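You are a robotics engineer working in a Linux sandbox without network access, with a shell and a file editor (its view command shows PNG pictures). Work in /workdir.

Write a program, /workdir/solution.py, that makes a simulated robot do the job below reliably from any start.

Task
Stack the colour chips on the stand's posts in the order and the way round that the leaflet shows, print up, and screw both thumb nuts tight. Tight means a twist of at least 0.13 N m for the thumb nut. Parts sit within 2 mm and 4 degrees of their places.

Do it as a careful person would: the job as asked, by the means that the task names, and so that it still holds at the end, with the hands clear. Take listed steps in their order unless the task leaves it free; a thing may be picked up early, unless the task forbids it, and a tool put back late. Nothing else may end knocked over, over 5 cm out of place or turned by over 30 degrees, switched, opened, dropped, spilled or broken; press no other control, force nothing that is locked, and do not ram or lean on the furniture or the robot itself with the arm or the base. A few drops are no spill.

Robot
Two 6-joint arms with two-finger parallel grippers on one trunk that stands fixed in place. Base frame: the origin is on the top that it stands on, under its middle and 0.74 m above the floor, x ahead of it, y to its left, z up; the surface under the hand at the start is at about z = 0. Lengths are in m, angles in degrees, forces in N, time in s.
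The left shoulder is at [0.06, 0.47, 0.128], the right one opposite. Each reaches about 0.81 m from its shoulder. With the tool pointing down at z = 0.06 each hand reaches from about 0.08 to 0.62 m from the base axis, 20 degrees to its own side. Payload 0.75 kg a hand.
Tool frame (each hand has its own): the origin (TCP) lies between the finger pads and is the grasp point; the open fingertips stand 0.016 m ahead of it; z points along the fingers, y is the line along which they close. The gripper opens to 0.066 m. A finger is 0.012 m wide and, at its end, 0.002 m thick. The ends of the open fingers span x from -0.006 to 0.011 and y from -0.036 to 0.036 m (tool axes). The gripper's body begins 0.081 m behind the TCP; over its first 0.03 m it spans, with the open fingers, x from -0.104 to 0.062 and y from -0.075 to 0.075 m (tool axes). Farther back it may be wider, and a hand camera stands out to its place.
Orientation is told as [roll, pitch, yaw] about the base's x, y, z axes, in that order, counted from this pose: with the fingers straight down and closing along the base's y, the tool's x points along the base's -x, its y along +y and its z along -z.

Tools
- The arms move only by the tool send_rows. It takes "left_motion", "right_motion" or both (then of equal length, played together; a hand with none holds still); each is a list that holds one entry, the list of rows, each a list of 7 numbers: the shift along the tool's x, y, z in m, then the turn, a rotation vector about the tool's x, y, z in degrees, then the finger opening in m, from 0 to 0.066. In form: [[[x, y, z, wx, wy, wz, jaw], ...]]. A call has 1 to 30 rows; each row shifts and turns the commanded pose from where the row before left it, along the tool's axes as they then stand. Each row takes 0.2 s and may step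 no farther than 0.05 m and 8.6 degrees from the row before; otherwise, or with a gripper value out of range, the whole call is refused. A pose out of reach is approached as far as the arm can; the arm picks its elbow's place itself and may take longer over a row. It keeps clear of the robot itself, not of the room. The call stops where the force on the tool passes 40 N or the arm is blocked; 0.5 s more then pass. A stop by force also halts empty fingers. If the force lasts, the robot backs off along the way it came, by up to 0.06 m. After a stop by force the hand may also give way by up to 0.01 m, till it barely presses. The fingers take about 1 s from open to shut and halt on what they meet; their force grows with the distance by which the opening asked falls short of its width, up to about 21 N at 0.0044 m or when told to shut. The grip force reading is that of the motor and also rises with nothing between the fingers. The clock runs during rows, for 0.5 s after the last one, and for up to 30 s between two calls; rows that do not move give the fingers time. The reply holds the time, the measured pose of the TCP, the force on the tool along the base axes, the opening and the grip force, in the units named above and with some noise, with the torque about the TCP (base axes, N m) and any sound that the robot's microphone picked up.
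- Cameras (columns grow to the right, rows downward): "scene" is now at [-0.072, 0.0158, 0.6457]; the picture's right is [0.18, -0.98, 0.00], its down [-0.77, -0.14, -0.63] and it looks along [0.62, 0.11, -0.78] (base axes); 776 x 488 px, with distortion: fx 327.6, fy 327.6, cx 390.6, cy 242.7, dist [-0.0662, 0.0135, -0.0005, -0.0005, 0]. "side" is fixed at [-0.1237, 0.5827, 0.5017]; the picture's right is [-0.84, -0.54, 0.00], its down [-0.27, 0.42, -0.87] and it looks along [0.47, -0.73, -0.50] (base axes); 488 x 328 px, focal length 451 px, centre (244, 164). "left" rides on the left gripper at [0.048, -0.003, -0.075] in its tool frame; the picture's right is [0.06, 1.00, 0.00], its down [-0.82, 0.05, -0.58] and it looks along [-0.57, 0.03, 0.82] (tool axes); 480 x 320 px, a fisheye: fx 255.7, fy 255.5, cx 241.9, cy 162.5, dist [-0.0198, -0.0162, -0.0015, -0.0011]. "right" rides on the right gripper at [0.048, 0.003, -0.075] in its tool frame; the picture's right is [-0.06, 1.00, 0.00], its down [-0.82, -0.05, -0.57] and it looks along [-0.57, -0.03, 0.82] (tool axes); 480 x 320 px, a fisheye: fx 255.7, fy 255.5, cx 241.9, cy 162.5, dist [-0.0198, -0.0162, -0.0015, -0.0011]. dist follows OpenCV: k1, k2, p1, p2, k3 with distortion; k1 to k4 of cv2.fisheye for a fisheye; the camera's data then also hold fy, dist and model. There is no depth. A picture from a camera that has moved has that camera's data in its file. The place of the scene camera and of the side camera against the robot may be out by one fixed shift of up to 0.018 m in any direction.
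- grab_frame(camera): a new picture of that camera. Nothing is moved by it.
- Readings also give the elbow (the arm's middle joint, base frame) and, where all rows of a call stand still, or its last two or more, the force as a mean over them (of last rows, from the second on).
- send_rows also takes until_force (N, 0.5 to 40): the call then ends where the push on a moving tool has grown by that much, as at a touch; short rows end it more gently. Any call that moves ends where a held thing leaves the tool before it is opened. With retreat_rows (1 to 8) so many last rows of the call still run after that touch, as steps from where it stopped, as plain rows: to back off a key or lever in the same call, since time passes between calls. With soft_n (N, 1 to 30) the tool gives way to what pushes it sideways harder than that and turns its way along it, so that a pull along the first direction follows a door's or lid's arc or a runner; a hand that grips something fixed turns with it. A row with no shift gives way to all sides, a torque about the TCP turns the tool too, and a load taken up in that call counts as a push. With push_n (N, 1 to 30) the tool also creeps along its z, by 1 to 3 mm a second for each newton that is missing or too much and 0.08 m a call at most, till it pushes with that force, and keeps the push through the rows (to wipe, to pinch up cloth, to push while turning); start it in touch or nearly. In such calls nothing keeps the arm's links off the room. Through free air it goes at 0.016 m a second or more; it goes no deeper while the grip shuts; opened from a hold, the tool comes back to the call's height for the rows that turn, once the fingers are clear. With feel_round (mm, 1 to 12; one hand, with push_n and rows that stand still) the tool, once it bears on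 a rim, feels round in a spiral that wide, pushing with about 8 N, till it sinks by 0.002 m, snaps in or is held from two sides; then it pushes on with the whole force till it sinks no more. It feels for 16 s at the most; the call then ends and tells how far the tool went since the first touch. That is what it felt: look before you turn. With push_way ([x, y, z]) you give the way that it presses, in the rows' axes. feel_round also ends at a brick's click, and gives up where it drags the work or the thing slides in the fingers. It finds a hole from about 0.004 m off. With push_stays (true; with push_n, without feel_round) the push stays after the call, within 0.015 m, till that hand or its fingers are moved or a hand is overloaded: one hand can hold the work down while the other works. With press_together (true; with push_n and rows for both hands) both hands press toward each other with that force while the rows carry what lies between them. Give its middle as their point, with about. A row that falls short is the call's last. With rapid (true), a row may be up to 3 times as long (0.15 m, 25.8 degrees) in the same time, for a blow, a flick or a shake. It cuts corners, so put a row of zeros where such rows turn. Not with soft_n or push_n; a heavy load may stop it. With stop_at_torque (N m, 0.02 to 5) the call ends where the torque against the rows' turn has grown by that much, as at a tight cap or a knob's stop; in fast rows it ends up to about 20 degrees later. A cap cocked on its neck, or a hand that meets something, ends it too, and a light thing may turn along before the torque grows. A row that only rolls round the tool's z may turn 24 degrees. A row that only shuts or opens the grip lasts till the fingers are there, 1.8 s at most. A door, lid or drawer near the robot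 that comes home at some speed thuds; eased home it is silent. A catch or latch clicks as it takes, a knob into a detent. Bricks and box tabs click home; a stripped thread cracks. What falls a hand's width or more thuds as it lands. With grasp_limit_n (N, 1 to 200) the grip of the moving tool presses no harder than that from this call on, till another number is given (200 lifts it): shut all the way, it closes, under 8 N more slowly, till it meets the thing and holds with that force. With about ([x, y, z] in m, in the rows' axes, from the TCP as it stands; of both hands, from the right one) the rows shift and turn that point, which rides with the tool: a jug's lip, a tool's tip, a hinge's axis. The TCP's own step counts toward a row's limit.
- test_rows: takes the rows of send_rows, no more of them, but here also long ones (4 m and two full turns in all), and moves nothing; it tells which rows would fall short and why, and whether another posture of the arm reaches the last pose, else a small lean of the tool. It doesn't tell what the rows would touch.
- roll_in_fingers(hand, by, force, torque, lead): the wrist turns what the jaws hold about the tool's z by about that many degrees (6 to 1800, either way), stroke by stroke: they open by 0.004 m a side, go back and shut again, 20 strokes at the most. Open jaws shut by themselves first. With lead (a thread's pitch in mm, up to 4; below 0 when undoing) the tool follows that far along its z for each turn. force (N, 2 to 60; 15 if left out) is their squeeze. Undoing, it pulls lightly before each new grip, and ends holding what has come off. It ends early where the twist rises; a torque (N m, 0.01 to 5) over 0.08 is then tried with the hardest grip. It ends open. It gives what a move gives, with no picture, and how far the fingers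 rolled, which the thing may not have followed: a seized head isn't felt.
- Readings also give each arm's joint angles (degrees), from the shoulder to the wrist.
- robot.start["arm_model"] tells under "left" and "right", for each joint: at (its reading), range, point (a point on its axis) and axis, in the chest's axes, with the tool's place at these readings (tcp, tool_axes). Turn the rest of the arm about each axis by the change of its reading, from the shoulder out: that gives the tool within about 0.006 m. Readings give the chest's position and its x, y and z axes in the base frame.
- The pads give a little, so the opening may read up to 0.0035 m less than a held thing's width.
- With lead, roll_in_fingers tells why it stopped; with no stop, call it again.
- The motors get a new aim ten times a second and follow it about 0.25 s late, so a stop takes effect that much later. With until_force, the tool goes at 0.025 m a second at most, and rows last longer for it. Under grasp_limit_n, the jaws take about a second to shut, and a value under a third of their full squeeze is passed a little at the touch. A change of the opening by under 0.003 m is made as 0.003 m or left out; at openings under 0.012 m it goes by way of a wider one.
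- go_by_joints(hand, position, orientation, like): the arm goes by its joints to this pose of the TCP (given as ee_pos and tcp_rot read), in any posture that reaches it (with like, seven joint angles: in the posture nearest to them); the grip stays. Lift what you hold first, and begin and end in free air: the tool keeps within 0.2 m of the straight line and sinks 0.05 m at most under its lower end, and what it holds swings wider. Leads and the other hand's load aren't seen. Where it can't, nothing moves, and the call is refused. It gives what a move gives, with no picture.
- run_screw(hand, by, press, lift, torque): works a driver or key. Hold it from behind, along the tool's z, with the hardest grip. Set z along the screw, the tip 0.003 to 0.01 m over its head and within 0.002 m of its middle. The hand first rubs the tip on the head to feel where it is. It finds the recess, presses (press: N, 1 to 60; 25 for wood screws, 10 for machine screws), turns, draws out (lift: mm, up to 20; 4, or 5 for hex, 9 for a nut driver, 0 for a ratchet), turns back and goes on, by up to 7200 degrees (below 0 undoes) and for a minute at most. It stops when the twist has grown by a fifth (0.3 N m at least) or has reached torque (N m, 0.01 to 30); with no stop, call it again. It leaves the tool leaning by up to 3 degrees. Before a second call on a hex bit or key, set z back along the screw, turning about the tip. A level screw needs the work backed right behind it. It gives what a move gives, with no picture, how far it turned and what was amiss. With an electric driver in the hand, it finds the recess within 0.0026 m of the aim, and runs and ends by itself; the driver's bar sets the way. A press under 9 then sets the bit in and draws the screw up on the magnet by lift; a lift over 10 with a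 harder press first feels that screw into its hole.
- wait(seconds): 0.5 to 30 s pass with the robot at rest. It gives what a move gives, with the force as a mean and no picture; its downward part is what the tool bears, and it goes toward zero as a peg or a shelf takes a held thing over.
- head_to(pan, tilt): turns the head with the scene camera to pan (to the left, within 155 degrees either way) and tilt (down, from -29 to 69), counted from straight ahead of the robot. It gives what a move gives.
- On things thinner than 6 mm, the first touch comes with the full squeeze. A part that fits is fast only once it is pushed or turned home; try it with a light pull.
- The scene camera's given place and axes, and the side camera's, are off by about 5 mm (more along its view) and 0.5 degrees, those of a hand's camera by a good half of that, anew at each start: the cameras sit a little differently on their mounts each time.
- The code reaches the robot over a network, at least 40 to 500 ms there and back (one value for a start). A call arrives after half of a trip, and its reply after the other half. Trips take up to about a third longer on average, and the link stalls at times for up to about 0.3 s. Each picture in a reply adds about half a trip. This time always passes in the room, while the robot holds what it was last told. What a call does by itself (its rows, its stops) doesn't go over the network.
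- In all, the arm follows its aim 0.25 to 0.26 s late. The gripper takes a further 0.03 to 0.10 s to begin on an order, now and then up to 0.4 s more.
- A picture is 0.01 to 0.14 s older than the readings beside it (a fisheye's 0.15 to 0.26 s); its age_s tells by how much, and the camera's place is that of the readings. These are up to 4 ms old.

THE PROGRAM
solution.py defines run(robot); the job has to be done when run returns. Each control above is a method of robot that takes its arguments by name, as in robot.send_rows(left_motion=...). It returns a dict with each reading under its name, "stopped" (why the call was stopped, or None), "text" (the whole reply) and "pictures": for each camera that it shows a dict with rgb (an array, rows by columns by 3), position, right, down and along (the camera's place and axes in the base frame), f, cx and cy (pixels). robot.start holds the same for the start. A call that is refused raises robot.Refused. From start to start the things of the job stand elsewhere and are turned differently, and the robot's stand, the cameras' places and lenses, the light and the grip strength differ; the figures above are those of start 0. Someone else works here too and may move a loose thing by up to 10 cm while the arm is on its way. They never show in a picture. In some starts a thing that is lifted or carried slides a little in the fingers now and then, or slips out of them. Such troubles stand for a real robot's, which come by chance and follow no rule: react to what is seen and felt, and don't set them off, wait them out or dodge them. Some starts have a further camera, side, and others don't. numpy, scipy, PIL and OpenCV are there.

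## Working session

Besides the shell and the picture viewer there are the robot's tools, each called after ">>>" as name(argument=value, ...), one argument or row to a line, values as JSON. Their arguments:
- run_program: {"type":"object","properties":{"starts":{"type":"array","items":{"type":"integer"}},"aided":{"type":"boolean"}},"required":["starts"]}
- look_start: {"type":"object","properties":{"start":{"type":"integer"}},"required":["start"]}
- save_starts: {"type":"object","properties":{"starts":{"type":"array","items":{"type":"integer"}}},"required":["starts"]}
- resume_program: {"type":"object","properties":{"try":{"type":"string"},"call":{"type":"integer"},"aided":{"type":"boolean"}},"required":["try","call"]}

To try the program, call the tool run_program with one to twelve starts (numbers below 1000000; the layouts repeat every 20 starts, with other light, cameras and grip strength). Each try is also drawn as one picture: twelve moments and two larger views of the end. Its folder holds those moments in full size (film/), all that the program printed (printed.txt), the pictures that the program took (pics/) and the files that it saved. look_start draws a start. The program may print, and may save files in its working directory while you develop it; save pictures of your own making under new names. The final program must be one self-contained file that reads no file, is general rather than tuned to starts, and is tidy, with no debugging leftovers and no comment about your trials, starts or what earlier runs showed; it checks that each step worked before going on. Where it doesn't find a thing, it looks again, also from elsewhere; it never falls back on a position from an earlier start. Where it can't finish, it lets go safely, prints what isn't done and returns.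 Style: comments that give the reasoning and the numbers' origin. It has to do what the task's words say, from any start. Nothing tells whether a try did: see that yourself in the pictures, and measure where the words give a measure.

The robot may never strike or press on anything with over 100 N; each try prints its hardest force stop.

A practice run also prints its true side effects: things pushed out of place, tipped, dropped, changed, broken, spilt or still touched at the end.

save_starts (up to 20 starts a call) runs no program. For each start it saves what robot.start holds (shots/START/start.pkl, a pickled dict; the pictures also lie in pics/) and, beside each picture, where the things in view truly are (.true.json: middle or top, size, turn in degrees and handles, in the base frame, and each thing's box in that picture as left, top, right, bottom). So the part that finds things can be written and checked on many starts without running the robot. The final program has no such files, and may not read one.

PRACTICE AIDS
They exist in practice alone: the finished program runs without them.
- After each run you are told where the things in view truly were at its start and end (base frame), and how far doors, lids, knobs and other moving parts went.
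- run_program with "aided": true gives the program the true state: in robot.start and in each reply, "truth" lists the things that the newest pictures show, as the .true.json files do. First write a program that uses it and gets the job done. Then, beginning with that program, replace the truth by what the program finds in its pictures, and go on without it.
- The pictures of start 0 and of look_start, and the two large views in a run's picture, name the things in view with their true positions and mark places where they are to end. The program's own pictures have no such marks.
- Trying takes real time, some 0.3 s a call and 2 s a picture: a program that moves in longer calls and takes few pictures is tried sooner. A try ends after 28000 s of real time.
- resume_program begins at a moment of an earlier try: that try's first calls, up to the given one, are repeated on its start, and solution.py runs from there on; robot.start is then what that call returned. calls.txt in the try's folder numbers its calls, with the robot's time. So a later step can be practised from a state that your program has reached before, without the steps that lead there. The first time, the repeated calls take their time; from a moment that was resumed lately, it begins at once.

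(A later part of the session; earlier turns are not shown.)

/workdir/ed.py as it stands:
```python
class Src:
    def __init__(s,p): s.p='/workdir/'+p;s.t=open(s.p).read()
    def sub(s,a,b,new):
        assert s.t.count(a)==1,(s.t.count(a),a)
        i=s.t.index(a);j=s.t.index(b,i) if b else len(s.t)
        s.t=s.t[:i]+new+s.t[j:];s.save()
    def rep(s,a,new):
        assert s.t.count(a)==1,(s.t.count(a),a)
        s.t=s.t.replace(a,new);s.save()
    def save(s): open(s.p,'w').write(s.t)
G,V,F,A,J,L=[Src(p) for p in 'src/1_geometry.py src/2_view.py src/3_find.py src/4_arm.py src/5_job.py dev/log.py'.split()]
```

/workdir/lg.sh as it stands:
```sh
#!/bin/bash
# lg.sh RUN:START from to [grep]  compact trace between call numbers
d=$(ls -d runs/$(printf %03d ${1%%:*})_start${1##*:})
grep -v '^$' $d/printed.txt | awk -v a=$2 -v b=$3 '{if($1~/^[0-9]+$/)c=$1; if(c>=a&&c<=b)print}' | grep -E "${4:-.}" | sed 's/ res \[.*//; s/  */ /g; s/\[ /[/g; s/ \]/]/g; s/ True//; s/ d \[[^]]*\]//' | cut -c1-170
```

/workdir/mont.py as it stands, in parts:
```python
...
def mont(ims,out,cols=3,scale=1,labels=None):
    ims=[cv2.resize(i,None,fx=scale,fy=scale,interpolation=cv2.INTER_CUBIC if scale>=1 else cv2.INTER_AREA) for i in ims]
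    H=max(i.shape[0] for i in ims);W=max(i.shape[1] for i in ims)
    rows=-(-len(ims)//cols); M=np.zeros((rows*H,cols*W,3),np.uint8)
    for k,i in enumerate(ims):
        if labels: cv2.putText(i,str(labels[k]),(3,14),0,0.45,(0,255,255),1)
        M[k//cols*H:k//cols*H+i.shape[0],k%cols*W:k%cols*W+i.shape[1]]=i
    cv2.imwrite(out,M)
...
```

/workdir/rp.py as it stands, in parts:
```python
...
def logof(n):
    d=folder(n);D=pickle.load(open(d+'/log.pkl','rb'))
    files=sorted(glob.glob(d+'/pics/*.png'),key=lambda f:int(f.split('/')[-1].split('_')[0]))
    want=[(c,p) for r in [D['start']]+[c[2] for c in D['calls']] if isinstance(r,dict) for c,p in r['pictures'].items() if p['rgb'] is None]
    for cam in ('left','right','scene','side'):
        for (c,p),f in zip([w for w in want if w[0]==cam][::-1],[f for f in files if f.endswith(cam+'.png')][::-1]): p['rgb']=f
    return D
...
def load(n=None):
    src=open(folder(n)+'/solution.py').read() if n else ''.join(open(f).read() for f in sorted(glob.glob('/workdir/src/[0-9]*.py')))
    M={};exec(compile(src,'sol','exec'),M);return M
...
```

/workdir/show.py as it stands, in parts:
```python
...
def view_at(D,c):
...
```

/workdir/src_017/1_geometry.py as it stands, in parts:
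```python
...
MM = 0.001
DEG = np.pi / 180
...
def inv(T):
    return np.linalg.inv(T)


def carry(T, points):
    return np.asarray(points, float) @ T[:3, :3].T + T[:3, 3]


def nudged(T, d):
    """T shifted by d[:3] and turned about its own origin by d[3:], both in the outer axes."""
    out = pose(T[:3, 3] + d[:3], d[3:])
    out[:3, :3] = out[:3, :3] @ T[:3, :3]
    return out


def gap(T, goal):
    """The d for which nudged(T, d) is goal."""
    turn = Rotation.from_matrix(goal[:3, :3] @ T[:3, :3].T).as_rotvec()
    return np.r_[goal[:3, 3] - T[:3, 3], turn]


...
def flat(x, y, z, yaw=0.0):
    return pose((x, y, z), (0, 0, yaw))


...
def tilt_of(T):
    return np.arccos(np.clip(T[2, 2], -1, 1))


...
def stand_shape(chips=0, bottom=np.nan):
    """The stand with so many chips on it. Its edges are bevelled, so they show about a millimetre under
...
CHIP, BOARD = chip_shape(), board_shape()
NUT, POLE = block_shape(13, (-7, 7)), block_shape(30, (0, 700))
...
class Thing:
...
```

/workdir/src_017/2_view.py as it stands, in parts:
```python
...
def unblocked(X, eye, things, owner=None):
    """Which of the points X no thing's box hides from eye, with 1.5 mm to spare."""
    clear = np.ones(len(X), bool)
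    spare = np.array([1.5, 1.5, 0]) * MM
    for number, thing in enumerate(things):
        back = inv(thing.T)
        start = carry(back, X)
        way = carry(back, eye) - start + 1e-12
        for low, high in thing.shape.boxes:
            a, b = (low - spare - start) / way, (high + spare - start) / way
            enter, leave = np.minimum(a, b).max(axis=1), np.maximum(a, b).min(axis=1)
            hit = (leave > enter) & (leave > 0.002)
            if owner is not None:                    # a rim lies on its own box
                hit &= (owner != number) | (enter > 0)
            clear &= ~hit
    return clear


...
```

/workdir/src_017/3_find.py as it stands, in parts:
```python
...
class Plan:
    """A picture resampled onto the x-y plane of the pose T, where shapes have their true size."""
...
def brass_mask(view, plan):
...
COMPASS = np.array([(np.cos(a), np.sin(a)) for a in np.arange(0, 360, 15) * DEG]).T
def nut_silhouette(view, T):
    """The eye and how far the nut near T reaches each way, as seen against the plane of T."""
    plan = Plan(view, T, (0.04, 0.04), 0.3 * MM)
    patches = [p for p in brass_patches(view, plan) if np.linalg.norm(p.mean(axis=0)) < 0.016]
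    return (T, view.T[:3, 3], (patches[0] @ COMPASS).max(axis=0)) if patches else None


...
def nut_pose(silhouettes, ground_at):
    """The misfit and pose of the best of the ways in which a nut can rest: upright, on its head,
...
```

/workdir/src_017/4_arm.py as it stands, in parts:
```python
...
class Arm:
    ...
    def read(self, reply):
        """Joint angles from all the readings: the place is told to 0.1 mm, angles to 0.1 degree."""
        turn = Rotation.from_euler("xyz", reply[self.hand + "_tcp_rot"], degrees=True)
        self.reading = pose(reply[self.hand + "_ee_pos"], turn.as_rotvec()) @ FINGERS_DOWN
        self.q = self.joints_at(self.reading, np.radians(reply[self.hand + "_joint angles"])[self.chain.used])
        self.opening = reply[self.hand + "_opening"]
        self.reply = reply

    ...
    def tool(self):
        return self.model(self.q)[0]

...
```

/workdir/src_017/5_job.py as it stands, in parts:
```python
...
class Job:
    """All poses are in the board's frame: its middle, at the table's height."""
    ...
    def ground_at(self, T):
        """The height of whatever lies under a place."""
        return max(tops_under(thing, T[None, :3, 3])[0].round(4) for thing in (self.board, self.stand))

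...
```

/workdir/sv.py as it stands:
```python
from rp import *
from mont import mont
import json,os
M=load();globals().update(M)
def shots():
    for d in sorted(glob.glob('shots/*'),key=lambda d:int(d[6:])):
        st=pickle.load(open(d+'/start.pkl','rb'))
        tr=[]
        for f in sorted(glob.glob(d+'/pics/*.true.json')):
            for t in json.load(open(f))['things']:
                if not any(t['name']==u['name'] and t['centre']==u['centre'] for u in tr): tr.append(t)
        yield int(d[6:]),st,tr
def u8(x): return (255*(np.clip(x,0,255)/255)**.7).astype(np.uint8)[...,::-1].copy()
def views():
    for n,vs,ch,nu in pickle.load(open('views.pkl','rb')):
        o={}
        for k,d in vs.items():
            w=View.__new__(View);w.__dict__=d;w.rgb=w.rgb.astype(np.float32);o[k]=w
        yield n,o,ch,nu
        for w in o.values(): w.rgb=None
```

```bash
cd /workdir; ./lg.sh 17:664 470 640 | grep -v ' roll \| miss '| head -120
```

```text
 484 941 tight turned 40
 485 942 grip 0.04 0.0406 tool [-41.1 -0.6 87.8 0.1 -0.3 -50.7]
 486 944 FASTEN 1
 486 944 FIND_NUT right
 486 944 SCENE_VIEWS
 491 951 look r 0.92 tool [-164.1 -119.5 117.6 -0.1 -0. 49.2] stand [-13.6 -0.6 0.] 0.00
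 493 955 look r 0.92 tool [-163.8 26.2 114.6 0.2 -0.2 -50.2] stand [-13.6 -0.6 0.] 0.54
 495 958 look r 0.82 tool [-250.5 -46.9 114.4 0.3 -0.4 0.4] stand [-13.6 -0.6 -0.1] 0.74
 495 958 nut [-244.5 -48.9 9.7 -50.5 -5.5 -160.2] [(2.3, 9.7, 35), (2.3, 9.7, 35), (2.5, 7.0, 0), (3.3, 9.7, 35)]
 495 958 STAND_UP right nut
 495 958 TAKE right nut [5.1 0. 10.3 -0. -162.5 -0.]
 497 965 look r False 0.00 tool [-242.5 -48.6 114.9 -25.1 -2.6 -165.8]
Trying again: the nut is no longer where it was
 497 965 FASTEN 1
 497 965 FIND_NUT right
 497 965 SCENE_VIEWS
 503 979 look r 0.92 tool [-163.6 -117.4 117.7 0.2 -0.2 49.8] stand [-13.6 -0.6 -0.1] 0.00
 505 983 look r 0.93 tool [-161.8 26.5 115.8 0.3 -0.4 -50.1] stand [-13.6 -0.6 -0.1] 0.08
 507 986 look r 0.82 tool [-248.5 -47. 114.5 0.3 -0.4 0.2] stand [-13.7 -0.5 -0.3] 0.81
 507 986 nut [-244.6 -48.3 9.7 -51.8 -3.7 -164.3] [(2.4, 9.7, 35), (2.4, 9.7, 35), (2.6, 7.0, 0), (3.2, 9.7, 35)]
 507 986 STAND_UP right nut
 507 986 TAKE right nut [5.1 0. 10.3 -0. -162.5 -0.]
 509 993 look r False 0.00 tool [-242.4 -48.4 114.6 -25.9 -1.9 -170.2]
Trying again: the nut is no longer where it was
 509 993 FASTEN 1
 509 993 FIND_NUT right
 509 993 SCENE_VIEWS
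 515 1006 look r 0.92 tool [-165.5 -119.8 114.9 0.3 -0.1 49.6] stand [-13.7 -0.5 -0.3] 0.00
 517 1010 look r 0.94 tool [-161.7 26.8 115.6 0.4 -0.3 -50.] stand [-13.7 -0.5 -0.3] 0.54
 519 1014 look r 0.82 tool [-248.9 -46.8 114.4 0.4 -0.5 0.3] stand [-13.7 -0.4 -0.5] 0.86
 519 1014 nut [-244.5 -48.4 9.7 53.6 -0.9 170.] [(2.1, 9.7, 35), (2.1, 9.7, 35), (2.5, 7.0, 0), (2.9, 9.7, 35)]
 519 1014 STAND_UP right nut
 519 1014 TAKE right nut [5.1 0. 10.3 -0. -162.5 -0.]
 521 1020 look r False 0.00 tool [-242.9 -50.3 115.2 26.5 -0.4 176.3]
 523 1025 look r False 0.00 tool [-237.6 -42.1 45.6 25. -5.8 176.8]
 525 1030 look r False 0.00 tool [-237.1 -44.8 43.9 25.3 -5.8 176.9]
 526 1033 lower 0.3 F [-0.9, -5.6, 2.1]
 527 1035 grip 0 0.0244 tool [-236.6 -49.4 21.2 26. -0.7 176.4]
 528 1035 look r False 0.00 tool [-236.9 -49.6 21.1 26. -0.7 176.4] held [-1.6 -0. -12.1 0. -18.2 0.] 0.00
 529 1037 SET_DOWN right [-72. -150. 16. 0. 0. 0.]
 532 1047 look r 0.87 tool [-68.2 -147.2 115.6 -0.1 18.7 -0.5] stand [-13.7 -0.4 -0.5] 0.28 held [-0.1 -0.3 -12.1 0. -18.2 0.] 0.00
 534 1053 look r 0.97 tool [-66. -145.4 43.7 2.1 16.7 0.5] held [-0.9 -0.1 -12.1 0. -18.2 0.] 0.00
 535 1056 lower False 5.6 F [-4.1, -3.6, 15.1]
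 535 1056 LET_GO right
 536 1057 grip 0.04 0.0404 tool [-68.8 -145.1 32.7 1.4 18.2 -0.1]
 539 1062 look r 0.91 tool [9.2 -218.5 114.9 0.2 -0.4 50.1] stand [-13.7 -0.4 -0.5] 0.00
 541 1066 look r 0.89 tool [7.3 -73.6 116.3 -0.2 0.3 -50.1] stand [-13.7 -0.4 -0.5] 0.52
 543 1069 look r 0.95 tool [-77.7 -144.4 115. 0.7 -0.6 -0.1] stand [-13.7 -0.4 -0.5] 0.00
 543 1069 nut [-77.3 -146.5 17.7 -53.9 -0.3 -171.] [(1.6, 17.7, 35), (2.1, 17.7, 35), (2.2, 15.0, 0), (2.4, 17.7, 35)]
 543 1069 STAND_UP right nut
 543 1069 TAKE right nut [5.1 0. 10.3 -0. -162.5 -0.]
 545 1076 look r 0.84 tool [-77.4 -147.2 115.5 -28.4 -0.1 -177.] stand [-13.7 -0.4 -0.5] 0.16
 547 1081 look r 0.87 tool [-70. -141.1 52.1 -22.5 4.6 -177.2] stand [-13.7 -0.4 -0.5] 0.30
 549 1086 look r 0.81 tool [-77.6 -141.8 51.6 -23.1 4.4 -177.4] stand [-13.7 -0.4 -0.5] 0.09
 551 1091 look r 0.81 tool [-80.3 -141. 52.3 -23.5 3.8 -177.3] stand [-13.7 -0.4 -0.5] 0.09
 553 1095 look r 0.82 tool [-75.4 -143.3 50.4 -23.5 3.8 -177.5] stand [-13.7 -0.4 -0.5] 0.06
 555 1100 look r 0.79 tool [-74.3 -142.4 51.7 -23. 4.2 -177.3] stand [-13.7 -0.4 -0.5] 0.06
 556 1103 lower 0.5 F [-3.5, -2.8, 1.9]
 557 1105 grip 0 0.0244 tool [-78.1 -146.2 29.9 -27.2 0.2 -177.1]
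 558 1105 look r 0.91 tool [-78.3 -146.7 30. -27.1 0. -177.1] stand [-13.7 -0.4 -0.5] 0.57 held [-4.7 -0. -12.1 0. -17.5 0.] 0.00
 559 1107 SET_DOWN right [-72. -150. 16. 0. 0. 0.]
 561 1113 look r 0.87 tool [-64.5 -149.3 115. 0. 17.9 -0.1] stand [-13.7 -0.4 -0.5] 0.30 held [-5.5 -0. -12.1 0. -17.5 0.] 0.00
 563 1119 look r 0.89 tool [-59. -146. 42.6 2.1 15.5 0.5] stand [-13.7 -0.4 -0.5] 0.33 held [-6.2 -0. -12.1 0. -17.5 0.] 0.00
 565 1122 lower False 2.8 F [-2.6, -5.3, 19.0]
 565 1122 LET_GO right
 566 1124 grip 0.04 0.0395 tool [-61.9 -148.2 28.3 0.6 17.5 -0.2]
 569 1129 look r 0.91 tool [8.6 -222.4 112.6 -0.1 0. 50.] stand [-13.7 -0.4 -0.5] 0.00
 571 1133 look r 0.89 tool [7.4 -75.6 113.2 -0.6 0.4 -50.] stand [-13.7 -0.2 -0.5] 0.55
 573 1136 look r 0.95 tool [-76.3 -149.3 113.5 0.1 -0.4 -0.3] stand [-13.7 -0.2 -0.5] 0.00
 573 1136 nut [-78.6 -148.3 17.7 -54. -0.2 -171.3] [(1.7, 17.7, 35), (2.2, 15.0, 0), (2.2, 17.7, 35), (2.6, 17.7, 35)]
 573 1136 STAND_UP right nut
 573 1136 TAKE right nut [5.1 0. 10.3 -0. -162.5 -0.]
 575 1143 look r 0.83 tool [-77.4 -149.5 115.3 -28.2 -0.5 -177.5] stand [-13.7 -0.2 -0.5] 0.09
 577 1148 look r 0.84 tool [-74.5 -143.5 50.5 -23.2 4.2 -177.4] stand [-13.7 -0.2 -0.5] 0.19
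 579 1153 look r 0.83 tool [-77.2 -144.9 51.4 -23.1 4. -177.6] stand [-13.7 -0.2 -0.5] 0.15
 581 1158 look r 0.80 tool [-74.8 -143.8 52. -22.8 4.2 -177.6] stand [-13.7 -0.2 -0.5] 0.03
 583 1163 look r 0.81 tool [-77. -145.9 51.9 -23.4 4. -177.8] stand [-13.7 -0.2 -0.5] 0.06
 585 1167 look r 0.76 tool [-82.3 -143.9 51.2 -23.3 4. -177.7] stand [-13.7 -0.2 -0.5] 0.11
 587 1172 look r 0.82 tool [-74.9 -144.6 52.8 -22.7 4.1 -177.2] stand [-13.7 -0.2 -0.5] 0.06
 588 1176 lower -1.1 F [-1.1, -1.9, 3.6]
 589 1177 grip 0 0.0244 tool [-78.6 -149.3 28.1 -27.1 -0.4 -177.3]
 590 1177 look r 0.90 tool [-78.8 -149.8 28.1 -27. -0.5 -177.3] stand [-13.7 -0.2 -0.5] 0.61 held [-3.4 -0. -10.4 0. -17.6 0.] 0.00
 591 1180 SET_DOWN right [-72. -150. 16. 0. 0. 0.]
 593 1185 look r 0.86 tool [-65. -149.9 113.1 -0.2 17.9 -0.] stand [-13.7 -0.2 -0.5] 0.26 held [-4.5 -0.1 -10.4 0. -17.6 0.] 0.00
 595 1191 look r 0.89 tool [-61.1 -146.8 39.9 1.7 15.7 0.2] stand [-13.7 -0.2 -0.5] 0.33 held [-5. -0.1 -10.4 0. -17.6 0.] 0.00
 597 1195 lower False 3.5 F [-4.3, -5.5, 17.9]
 597 1195 LET_GO right
 598 1196 grip 0.04 0.0404 tool [-62.8 -148.7 27.9 0.7 17.7 -0.4]
 601 1201 look r 0.91 tool [10.1 -223.5 114.7 -0.2 -0.1 50.1] stand [-13.7 -0.2 -0.5] 0.03
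 603 1205 look r 0.89 tool [9.1 -74.6 112.7 -0.4 0.2 -50.1] stand [-13.7 -0.2 -0.5] 0.50
 605 1209 look r 0.95 tool [-75. -148.7 114.4 0.2 -0.5 -0.] stand [-13.7 -0.2 -0.5] 0.00
 605 1209 nut [-77.6 -148.5 17.7 53.9 -0.4 171.] [(1.7, 17.7, 35), (1.7, 17.7, 35), (2.0, 15.0, 0), (2.6, 17.7, 35)]
Trying again: can't get the fingers round the nut
 605 1209 FASTEN 1
 605 1209 FIND_NUT right
 605 1209 SCENE_VIEWS
 610 1215 look r 0.91 tool [6.6 -226.6 114.8 -0. 0.2 50.2] stand [-13.7 -0.2 -0.5] 0.00
 612 1220 look r 0.90 tool [7.6 -77.3 111.7 -0.7 0.4 -49.8] stand [-13.7 -0.1 -0.6] 0.58
 614 1223 look r 0.95 tool [-78.9 -149.8 115.3 0.1 -0.6 0.1] stand [-13.7 -0.1 -0.6] 0.00
 614 1223 nut [-77.6 -148.6 17.7 54. -0.2 171.3] [(1.9, 17.7, 35), (2.1, 15.0, 0), (2.4, 17.7, 35), (2.4, 17.7, 35)]
 614 1223 STAND_UP right nut
 614 1223 TAKE right nut [5.1 0. 10.3 -0. -162.5 -0.]
 616 1230 look r 0.84 tool [-76.8 -150.5 113.9 28. 0.2 177.4] stand [-13.7 -0.1 -0.6] 0.09
 618 1235 look r 0.84 tool [-71.5 -145.7 49.7 -23.6 4.1 -178.1] stand [-13.7 -0.1 -0.6] 0.29
 620 1240 look r 0.81 tool [-74.2 -144.4 51.8 -22.9 4.3 -178.3] stand [-13.7 -0.1 -0.6] 0.09
 621 1243 lower 0.4 F [-2.6, -1.4, 2.5]
 622 1244 grip 0 0.0244 tool [-78.2 -148.6 29.7 27.3 0. 177.6]
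 623 1244 look r 0.89 tool [-78.7 -149.1 29.8 27.2 -0. 177.7] stand [-13.7 -0.1 -0.6] 0.43 held [-4.2 -0.2 -12.1 0. -17.5 0.] 0.00
 624 1247 SET_DOWN right [-72. -150. 16. 0. 0. 0.]
 626 1253 look r 0.87 tool [-65.6 -149.8 114.3 -0.4 17.9 -0.1] stand [-13.7 -0.1 -0.6] 0.28 held [-5.4 -0.1 -12.1 0. -17.5 0.] 0.00
 628 1258 look r 0.91 tool [-60. -147. 39.7 1.7 15.7 0.2] stand [-13.7 -0.1 -0.6] 0.40 held [-6.2 -0.1 -12.1 0. -17.5 0.] 0.00
 631 1263 lower False 3.1 F [-1.9, -3.1, 18.2]
 631 1263 LET_GO right
 632 1264 grip 0.04 0.0406 tool [-62.7 -148.5 28.7 0.4 17.8 -0.1]
 635 1269 look r 0.91 tool [10.4 -223.7 113.5 0. -0.2 50.] stand [-13.7 -0.1 -0.6] 0.00
 637 1274 look r 0.91 tool [8.2 -74.8 115.6 -0.7 0.3 -50.2] stand [-13.7 -0.1 -0.6] 0.55
 639 1277 look r 0.95 tool [-76.5 -148.5 115. 0. -0.3 -0.3] stand [-13.7 -0.1 -0.6] 0.00
 639 1277 nut [-78.4 -148.4 15. 0. 0. 0.] [(1.7, 15.0, 0), (1.8, 17.7, 35), (2.5, 17.7, 35), (2.7, 17.7, 35)]
 639 1277 TAKE right nut [2.4 0. 11.5 0. 180. 0.]
```

```bash
cd /workdir; python3 show.py 17:600 1.3 464 r466 474 17:664 491 493 495
```

```text
(no output)
```

```bash
cd /workdir; cat t19.py | head -60; grep -h "  nut \[" runs/01[567]*/printed.txt | cut -c12-170 | awk '{$1=$1};1' | grep -v ' 12\. 0' | sed 's/nut //' | awk '{print}' | sed 's/\[[^]]*\] //' | cut -c1-70 | tr -d ',' | paste - - | head -60
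```

```text
from show import *
import time
class J: pass
for run in ('11:4','11:6','11:18','10:4','10:6','10:8','10:18','12:2','12:7','12:15'):
    D=logof(run);lines=open(folder(run)+'/printed.txt').read().split('\n')
    for i,l in enumerate(lines):
        if '  nut [' in l:
            x=np.array(l.split('[')[1].split(']')[0].split(),float)[:3]*MM
            sil=[]
            for m in lines[i-3:i]:
                if 'look' in m:
                    v,th,held=view_at(D,int(m.split()[0]));s=nut_silhouette(v,flat(x[0]+.002,x[1],.012))
                    if s: sil.append(s)
            j=J();j.board=Thing('b',BOARD,np.eye(4));j.stand=Thing('s',stand_shape(),flat(-.013,0,0))
            t=time.time();m,T=nut_pose(sil,lambda T:Job.ground_at(j,T))
            print(run,len(sil),(T[:3,3]/MM).round(1),T[:3,2],[(round(m,1),round(T[2,3]/MM,1),round(tilt_of(T)/DEG)) for m,T in sorted(nut_pose.fits,key=lambda f:f[0])[:4]],'%.1fs'%(time.time()-t))
[(1.5 7.0 0) (3.8 7.0 180) (5.2 9.7 35) (5.3 9.7 35)]	[(1.1 7.0 0) (4.3 9.7 35) (4.4 7.0 180) (4.5 9.7 35)]
[(0.5 7.0 0) (3.6 9.7 35) (3.9 9.7 35) (4.1 9.7 35)]	[(1.0 7.0 0) (4.2 9.7 35) (4.4 9.7 35) (4.6 9.7 35)]
[(0.4 7.0 0) (3.5 9.7 35) (3.7 9.7 35) (3.7 9.7 35)]	[(1.7 7.0 0) (2.0 9.7 35) (2.5 9.7 35) (2.8 9.7 35)]
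[(1.0 7.0 0) (4.3 9.7 35) (4.6 9.7 35) (4.7 9.7 35)]	[(1.0 15.0 0) (4.0 17.7 35) (4.3 17.7 35) (4.7 17.7 35)]
[(1.3 9.7 35) (3.3 7.0 0) (3.5 9.7 35) (4.2 9.7 35)]	[(1.3 15.0 0) (2.0 17.7 35) (2.3 17.7 35) (2.7 17.7 35)]
[(1.3 7.0 0) (4.4 7.0 180) (4.6 9.7 35) (4.8 9.7 35)]	[(1.5 7.0 0) (4.2 7.0 180) (4.7 9.7 35) (5.0 9.7 35)]
[(0.8 9.7 35) (0.8 9.7 35) (3.5 7.0 0) (3.7 9.7 35)]	[(1.4 15.0 0) (2.1 17.7 35) (2.7 17.7 35) (2.8 17.7 35)]
[(1.0 7.0 0) (4.5 9.7 35) (4.6 9.7 35) (4.6 9.7 35)]	[(0.9 7.0 0) (4.2 9.7 35) (4.4 9.7 35) (4.5 9.7 35)]
[(1.0 7.0 0) (4.2 9.7 35) (4.3 9.7 35) (4.5 9.7 35)]	[(0.7 7.0 0) (3.8 9.7 35) (4.1 9.7 35) (4.2 9.7 35)]
[(0.7 7.0 0) (3.4 9.7 35) (3.5 9.7 35) (3.9 9.7 35)]	[(1.3 7.0 0) (4.5 9.7 35) (4.5 7.0 180) (4.7 9.7 35)]
[(0.8 15.0 0) (2.7 17.7 35) (2.9 17.7 35) (3.2 17.7 35)]	[(0.9 15.0 0) (2.9 17.7 35) (3.0 17.7 35) (3.5 17.7 35)]
[(0.7 7.0 0) (2.6 9.7 35) (2.6 9.7 35) (2.8 9.7 35)]	[(1.5 7.0 0) (4.3 9.7 35) (4.4 7.0 180) (4.7 9.7 35)]
[(0.4 7.0 0) (2.9 9.7 35) (3.1 9.7 35) (3.2 9.7 35)]	[(0.6 7.0 0) (3.6 9.7 35) (3.6 9.7 35) (3.8 9.7 35)]
[(0.7 7.0 0) (3.4 9.7 35) (3.6 9.7 35) (3.7 9.7 35)]	[(0.7 9.7 35) (3.2 9.7 35) (3.5 7.0 0) (3.8 9.7 35)]
[(0.6 15.0 0) (3.1 17.7 35) (3.2 17.7 35) (3.3 17.7 35)]	[(0.7 7.0 0) (2.3 9.7 35) (2.4 9.7 35) (2.8 9.7 35)]
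[(1.1 7.0 0) (3.3 9.7 35) (3.4 9.7 35) (3.6 9.7 35)]	[(0.4 7.0 0) (3.5 9.7 35) (3.6 9.7 35) (3.7 9.7 35)]
[(1.5 7.0 0) (4.2 9.7 35) (4.5 7.0 180) (4.6 9.7 35)]	[(1.1 15.0 0) (3.8 17.7 35) (4.2 17.7 35) (4.5 17.7 35)]
[(0.4 7.0 0) (2.7 9.7 35) (3.0 9.7 35) (3.1 9.7 35)]	[(0.4 7.0 0) (2.3 9.7 35) (2.7 9.7 35) (2.7 9.7 35)]
[(0.6 7.0 0) (2.6 9.7 35) (3.1 9.7 35) (3.2 9.7 35)]	[(0.5 7.0 0) (3.6 9.7 35) (3.8 9.7 35) (4.1 9.7 35)]
[(0.7 7.0 0) (2.5 9.7 35) (3.2 9.7 35) (3.2 9.7 35)]	[(1.5 7.0 0) (4.2 9.7 35) (4.6 9.7 35) (4.6 9.7 35)]
[(0.7 7.0 0) (3.7 9.7 35) (3.8 9.7 35) (3.9 9.7 35)]	[(1.0 7.0 0) (3.5 9.7 35) (3.7 9.7 35) (3.7 9.7 35)]
[(0.6 7.0 0) (3.5 9.7 35) (3.7 9.7 35) (3.8 9.7 35)]	[(1.0 7.0 0) (4.1 9.7 35) (4.2 9.7 35) (4.4 9.7 35)]
[(0.4 7.0 0) (3.3 9.7 35) (3.9 9.7 35) (4.0 9.7 35)]	[(0.9 7.0 0) (3.1 9.7 35) (3.3 9.7 35) (3.4 9.7 35)]
[(0.4 7.0 0) (2.9 9.7 35) (3.2 9.7 35) (3.2 9.7 35)]	[(0.3 7.0 0) (3.3 9.7 35) (3.6 9.7 35) (3.6 9.7 35)]
[(1.1 7.0 0) (2.4 9.7 35) (3.0 9.7 35) (3.0 9.7 35)]	[(0.4 7.0 0) (3.2 9.7 35) (3.2 9.7 35) (3.5 9.7 35)]
[(0.4 7.0 0) (2.8 9.7 35) (3.1 9.7 35) (3.2 9.7 35)]	[(0.4 7.0 0) (3.6 9.7 35) (3.8 9.7 35) (4.1 9.7 35)]
[(0.6 7.0 0) (3.1 9.7 35) (3.5 9.7 35) (3.7 9.7 35)]	[(0.7 9.7 35) (3.2 9.7 35) (3.5 7.0 0) (3.8 9.7 35)]
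[(0.7 15.0 0) (2.8 17.7 35) (3.0 17.7 35) (3.1 17.7 35)]	[(2.3 9.7 35) (2.3 9.7 35) (2.5 7.0 0) (3.3 9.7 35)]
[(2.4 9.7 35) (2.4 9.7 35) (2.6 7.0 0) (3.2 9.7 35)]	[(2.1 9.7 35) (2.1 9.7 35) (2.5 7.0 0) (2.9 9.7 35)]
[(1.6 17.7 35) (2.1 17.7 35) (2.2 15.0 0) (2.4 17.7 35)]	[(1.7 17.7 35) (2.2 15.0 0) (2.2 17.7 35) (2.6 17.7 35)]
[(1.7 17.7 35) (1.7 17.7 35) (2.0 15.0 0) (2.6 17.7 35)]	[(1.9 17.7 35) (2.1 15.0 0) (2.4 17.7 35) (2.4 17.7 35)]
[(1.7 15.0 0) (1.8 17.7 35) (2.5 17.7 35) (2.7 17.7 35)]	[(1.3 7.0 0) (3.4 9.7 35) (3.4 9.7 35) (3.6 9.7 35)]
[(0.5 7.0 0) (3.2 9.7 35) (3.6 9.7 35) (3.6 9.7 35)]	[(0.7 7.0 0) (2.4 9.7 35) (3.0 9.7 35) (3.2 9.7 35)]
[(0.4 7.0 0) (3.2 9.7 35) (3.3 9.7 35) (3.4 9.7 35)]	[(0.4 7.0 0) (2.8 9.7 35) (3.2 9.7 35) (3.2 9.7 35)]
[(0.4 7.0 0) (3.1 9.7 35) (3.4 9.7 35) (3.5 9.7 35)]	[(1.2 15.0 0) (2.2 17.7 35) (2.7 17.7 35) (2.7 17.7 35)]
[(0.8 7.0 0) (3.0 9.7 35) (3.2 9.7 35) (3.5 9.7 35)]	[(1.6 7.0 0) (3.9 9.7 35) (4.0 9.7 35) (4.0 9.7 35)]
[(0.5 7.0 0) (3.1 9.7 35) (3.6 9.7 35) (3.8 9.7 35)]	[(1.5 9.7 35) (1.5 9.7 35) (2.7 7.0 0) (3.7 9.7 35)]
[(0.9 15.0 0) (3.5 17.7 35) (3.7 17.7 35) (4.0 17.7 35)]	[(1.4 7.0 0) (3.7 9.7 35) (3.9 9.7 35) (4.0 9.7 35)]
[(1.3 15.0 0) (4.2 17.7 35) (4.2 17.7 35) (4.5 17.7 35)]	[(1.4 7.0 0) (3.9 9.7 35) (4.1 9.7 35) (4.3 9.7 35)]
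[(0.7 9.7 35) (0.7 9.7 35) (3.4 7.0 0) (3.4 9.7 35)]	[(0.9 15.0 0) (2.6 17.7 35) (2.7 17.7 35) (3.1 17.7 35)]
[(0.3 7.0 0) (3.3 9.7 35) (3.4 9.7 35) (3.6 9.7 35)]	[(0.8 15.0 0) (4.2 17.7 35) (4.3 17.7 35) (4.4 17.7 35)]
```

View /workdir/v/s.png

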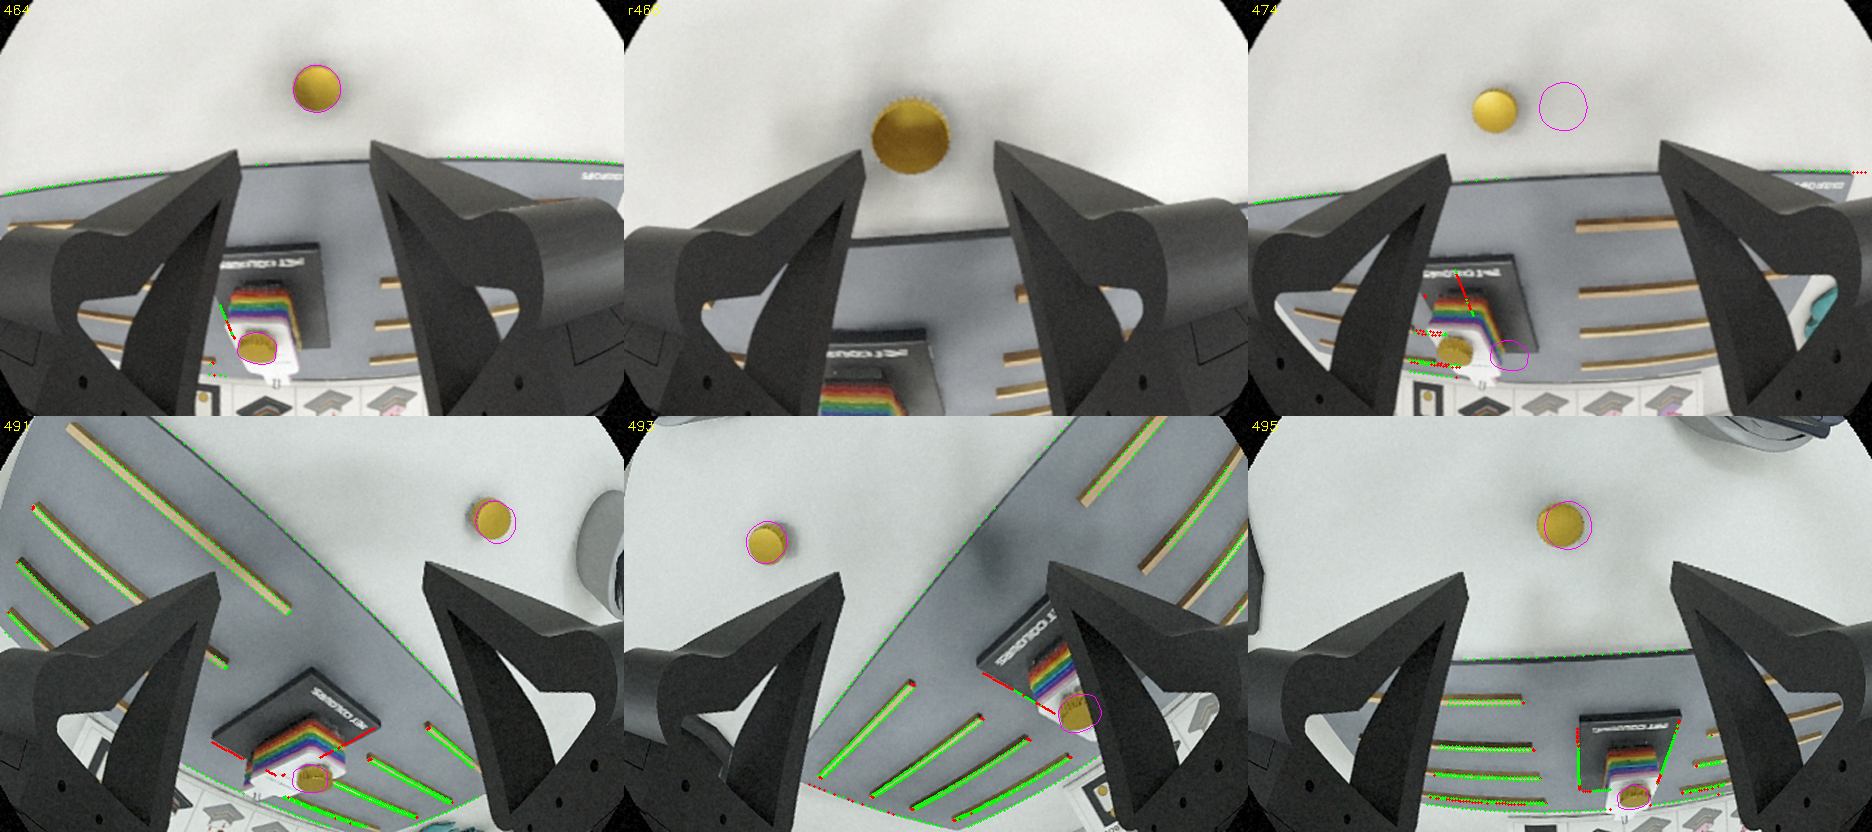

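```bash
cd /workdir; grep mount runs/017_start600/printed.txt; cat > t35.py <<'E'
from show import *
D=logof('17:600');ims=[]
for c in (464,466):
    v,th,held=view_at(D,c);im=u8(v.rgb);im[v.hidden>0]//=2;im[...,2][v.hidden>0]+=80;ims.append(im)
    print([(t.name,(t.T[:3,3]/MM).round()) for t in th], gap(np.eye(4),v.mount)[:3]/MM)
D=logof('17:664')
for c in (491,493,495,539,541,543):
    v,th,held=view_at(D,c);T=flat(-.2445,-.0489,.012) if c<500 else flat(-.0773,-.1465,.017)
    plan=Plan(v,T,(.024,.024),.3*MM);m=brass_mask(v,plan);im=cv2.resize(u8(plan.rgb),None,fx=2,fy=2)
    cv2.drawContours(im,[c*2 for c in cv2.findContours(m,0,1)[0]],-1,(0,0,255),1)
    r,g,b=cv2.split(plan.rgb/v.white);k=cv2.resize(np.clip(255*(b+.03)/((r+g)/2),0,255).astype(np.uint8),None,fx=1,fy=1)
    k=cv2.applyColorMap(k,cv2.COLORMAP_JET);o=np.zeros((320,480,3),np.uint8);o[:,:320]=im[:320,:320];o[:160,320:]=k[:160,:160];ims.append(o)
print(v.white)
mont(ims,'v/s.png',4,1)
E
python3 t35.py
```

```text
   6    18   mount 0.9285714285714286 [-0.07  2.77  1.39]
  14    36   mount 0.9196428571428571 [ 4.69  0.25 -1.59]
[('board', array([0., 0., 0.])), ('stand', array([-13.,  -1.,   0.])), ("head's pole", array([-345.,   46.,   -0.])), ('nut', array([-189.,   46.,    7.])), ('nut', array([-43.,  -2.,  72.]))] [ 47.18   5.75 -74.06]
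[('board', array([0., 0., 0.])), ('stand', array([-13.,  -1.,   0.])), ("head's pole", array([-345.,   46.,   -0.])), ('nut', array([-190.,   46.,    7.])), ('nut', array([-43.,  -2.,  72.]))] [ 47.18   5.75 -74.06]
[224.15 231.91 222.96]
```

View /workdir/v/s.png

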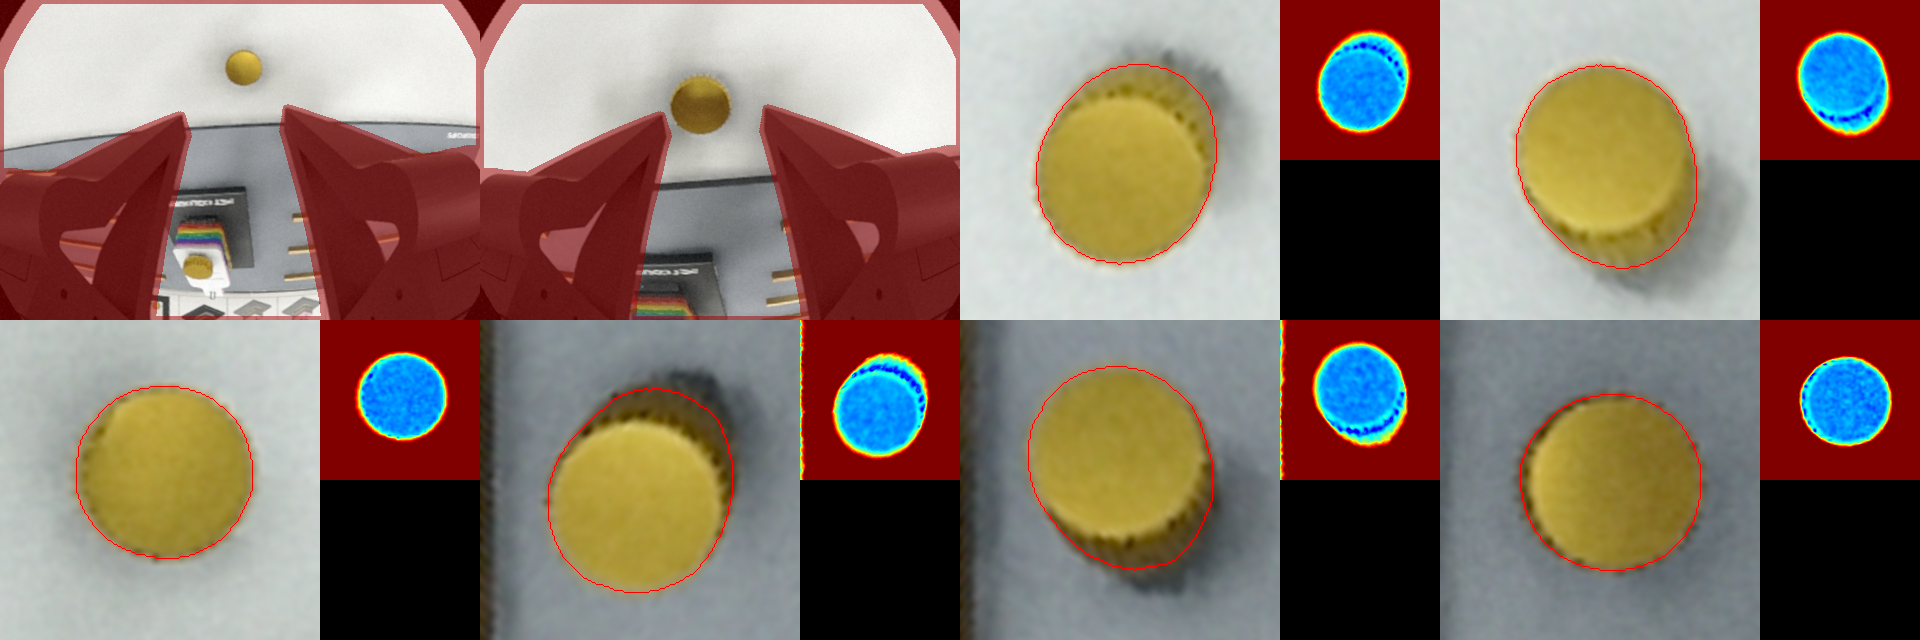

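```bash
cd /workdir; cat > e.py <<'E'
from ed import *
V.rep("hit = (leave > enter) & (leave > 0.002)","hit = (leave > enter) & (leave > 0.002) & (enter < 1)")
E
python3 e.py
cat > t36.py <<'E'
from show import *
S=[]
for d in sorted(glob.glob('runs/01[567]_*')):
    run='%d:%s'%(int(d[5:8]),d.split('start')[1]);D=logof(run);lines=open(d+'/printed.txt').read().split('\n')
    for i,l in enumerate(lines):
        if '  nut [' in l:
            x=np.array(l.split('[')[1].split(']')[0].split(),float)[:3]*MM
            if abs(x[2]-.012)<1e-5: continue
            sil=[]
            for m in lines[i-3:i]:
                if 'look' in m:
                    v,th,held=view_at(D,int(m.split()[0]));s=nut_silhouette(v,flat(x[0],x[1],.012))
                    if s: sil.append(s)
            tipped=abs(x[2]-.0097)<3e-4 and abs(x[0]+.15)<.012
            S.append((run+' '+l.split()[0],sil,tipped))
pickle.dump(S,open('sils.pkl','wb'));print(len(S),sum(s[2] for s in S))
E
python3 t36.py
cat > t37.py <<'E'
from sv import *
S=pickle.load(open('sils.pkl','rb'))
class J: pass
j=J();j.board=Thing('b',BOARD,np.eye(4));j.stand=Thing('s',stand_shape(),flat(-.013,0,0))
def make(mode):
    def fit_nut(silhouettes, guess, free):
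        basis = np.diag([MM] * 3 + [DEG] * 3)[free]
        def misfits(d):
            hull, out = carry(nudged(guess, d @ basis), M['NUT_HULL']), []
            for T, eye, reach in silhouettes:
                X, eye = carry(inv(T), hull), carry(inv(T), eye)
                cast = eye[:2] + (X - eye)[:, :2] * eye[2] / (eye[2] - X[:, 2:])
                out.append(((cast @ COMPASS).max(axis=0) - reach) / (0.4 * MM))
            out=np.concatenate(out)
            if 'm' in mode: out=out-np.clip(out.mean(),-1,2)
            return out
        best = least_squares(misfits, np.zeros(len(free)), loss="soft_l1", max_nfev=30, ftol=1e-3)
        return 2 * best.cost / len(best.fun), nudged(guess, best.x @ basis)
    return fit_nut
for mode,low in eval(sys.argv[1]):
    M['NUT_HULL']=np.array([(r * np.cos(a), r * np.sin(a), z) for a in np.arange(0, 360, 10) * DEG for r, z in ((12.4, 7), (12.7, 6), low, (7, -7))]) * MM
    M['fit_nut']=make(mode);up=[];tp=[];ot=[]
    for name,sil,t in S:
        if not t and '664' not in name and hash(name[:6]+'a')%1: continue
        nut_pose(sil,lambda T:Job.ground_at(j,T));f=nut_pose.fits
        a=min(m for m,T in f if tilt_of(T)<.1);b=min(m for m,T in f if .1<tilt_of(T)<1);c=min(m for m,T in f if 1<tilt_of(T))
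        (tp if t else up).append(b-a);ot.append(c-min(a,b))
    print(mode,low,'upright margins',np.sort(up)[:10],'med %.1f'%np.median(up),'tipped',np.sort(tp),'other',np.sort(ot)[:3])
E
time python3 t37.py "[('',(12.7,-2)),('m',(12.7,-2)),('m',(12.7,-1)),('m',(12.3,-1)),('m',(12.7,0))]"
```

```text
82 6
 (12.7, -2) upright margins [-0.61 -0.6  -0.42 -0.28 -0.25 -0.25 -0.13  0.13  0.34  0.62] med 2.6 tipped [-2.79 -2.71 -2.65 -2.63 -1.98 -1.22] other [2.25 2.65 2.88]
m (12.7, -2) upright margins [-0.61 -0.59 -0.44 -0.26 -0.26 -0.24 -0.14  0.16  0.34  0.62] med 2.5 tipped [-2.96 -2.92 -2.83 -2.72 -2.   -1.29] other [2.12 2.56 2.92]
m (12.7, -1) upright margins [0.11 0.25 0.35 0.38 0.4  0.77 0.8  0.94 1.19 1.66] med 2.9 tipped [-2.49 -2.4  -2.32 -2.23 -1.45 -0.87] other [2.5 2.8 3. ]
m (12.3, -1) upright margins [0.62 0.69 0.84 1.12 1.2  1.31 1.56 1.61 1.95 2.12] med 2.9 tipped [-2.34 -2.14 -2.12 -1.95 -1.26 -0.74] other [2.73 2.97 3.08]
m (12.7, 0) upright margins [0.57 0.67 0.81 1.22 1.31 1.38 1.66 1.75 2.03 2.11] med 2.9 tipped [-2.07 -1.89 -1.87 -1.68 -1.04 -0.54] other [2.86 2.94 2.96]
real	0m20.563s
user	0m20.665s
sys	0m0.044s
```

```bash
cd /workdir; python3 t37.py "[('',(12.3,-1)),('',(12.3,-1.5)),('',(12.0,-2))]"
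cat > t38.py <<'E'
from show import *
lows=[(12.7,-2),(12.3,-1),(12.0,-2)];R={l:[] for l in lows}
for d in sorted(glob.glob('runs/017_*')):
    run='%d:%s'%(int(d[5:8]),d.split('start')[1]);D=logof(run);lines=[l for l in open(d+'/printed.txt').read().split('\n') if l]
    groups=[]
    for i,l in enumerate(lines):
        if 'SEAT_NUT' in l: groups.append([])
        if ' look ' in l and ' roll -' in lines[i-1]: groups[-1].append(int(l.split()[0]))
    row=[]
    for g in groups:
        P={l:[] for l in lows};W=[]
        for c in g:
            v,th,held=view_at(D,c);tool=v.T@inv(v.mount);n=min((t for t in th if t.shape is NUT),key=lambda t:np.linalg.norm(gap(t.T,tool)[:3]))
            s=nut_silhouette(v,flat(*n.T[:3,3]))
            if not s: continue
            W.append(complex(*tool[:2,0]))
            for low in lows:
                M['NUT_HULL']=np.array([(r * np.cos(a), r * np.sin(a), z) for a in np.arange(0, 360, 10) * DEG for r, z in ((12.4, 7), (12.7, 6), low, (7, -7))]) * MM
                m,T=fit_nut([s],n.T,[0,1]);P[low].append((complex(*T[:2,3])/MM,m))
        for low in lows:
            p=np.array(P[low]);A=np.c_[W,np.ones(len(W)),np.arange(len(W))];k=np.linalg.lstsq(A,p[:,0],rcond=None)[0][0];R[low].append((k.real,k.imag,p[:,1].real.mean()))
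for l in lows: print(l,np.mean(R[l],0),np.std(R[l],0))
E
python3 t38.py
```

```text
 (12.3, -1) upright margins [0.74 0.81 0.91 1.21 1.24 1.31 1.61 1.61 1.86 2.14] med 2.9 tipped [-1.75 -1.74 -1.67 -1.64 -1.22 -0.6 ] other [3.   3.08 3.32]
 (12.3, -1.5) upright margins [0.48 0.58 0.68 0.74 0.76 1.1  1.16 1.16 1.49 1.96] med 2.9 tipped [-2.01 -1.99 -1.99 -1.97 -1.47 -0.75] other [2.81 3.14 3.26]
 (12.0, -2) upright margins [0.6  0.67 0.77 0.91 0.93 1.13 1.29 1.31 1.62 1.95] med 2.8 tipped [-2.01 -1.99 -1.98 -1.95 -1.51 -0.79] other [2.82 3.15 3.34]Traceback (most recent call last):
  File "/workdir/t38.py", line 21, in <module>
    p=np.array(P[low]);A=np.c_[W,np.ones(len(W)),np.arange(len(W))];k=np.linalg.lstsq(A,p[:,0],rcond=None)[0][0];R[low].append((k.real,k.imag,p[:,1].real.mean()))
                                                                                        ~^^^^^
IndexError: too many indices for array: array is 1-dimensional, but 2 were indexed
```

```bash
cd /workdir; sed -i 's/    for g in groups:/    for g in [g for g in groups if len(g)>5]:/' t38.py; python3 t38.py
```

```text
(12.7, -2) [-1.04  0.36  0.53] [46.82 35.79  0.23]
(12.3, -1) [-0.7  -0.1   0.84] [45.28 35.46  0.27]
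(12.0, -2) [-0.64 -0.08  0.87] [44.99 35.58  0.26]
```

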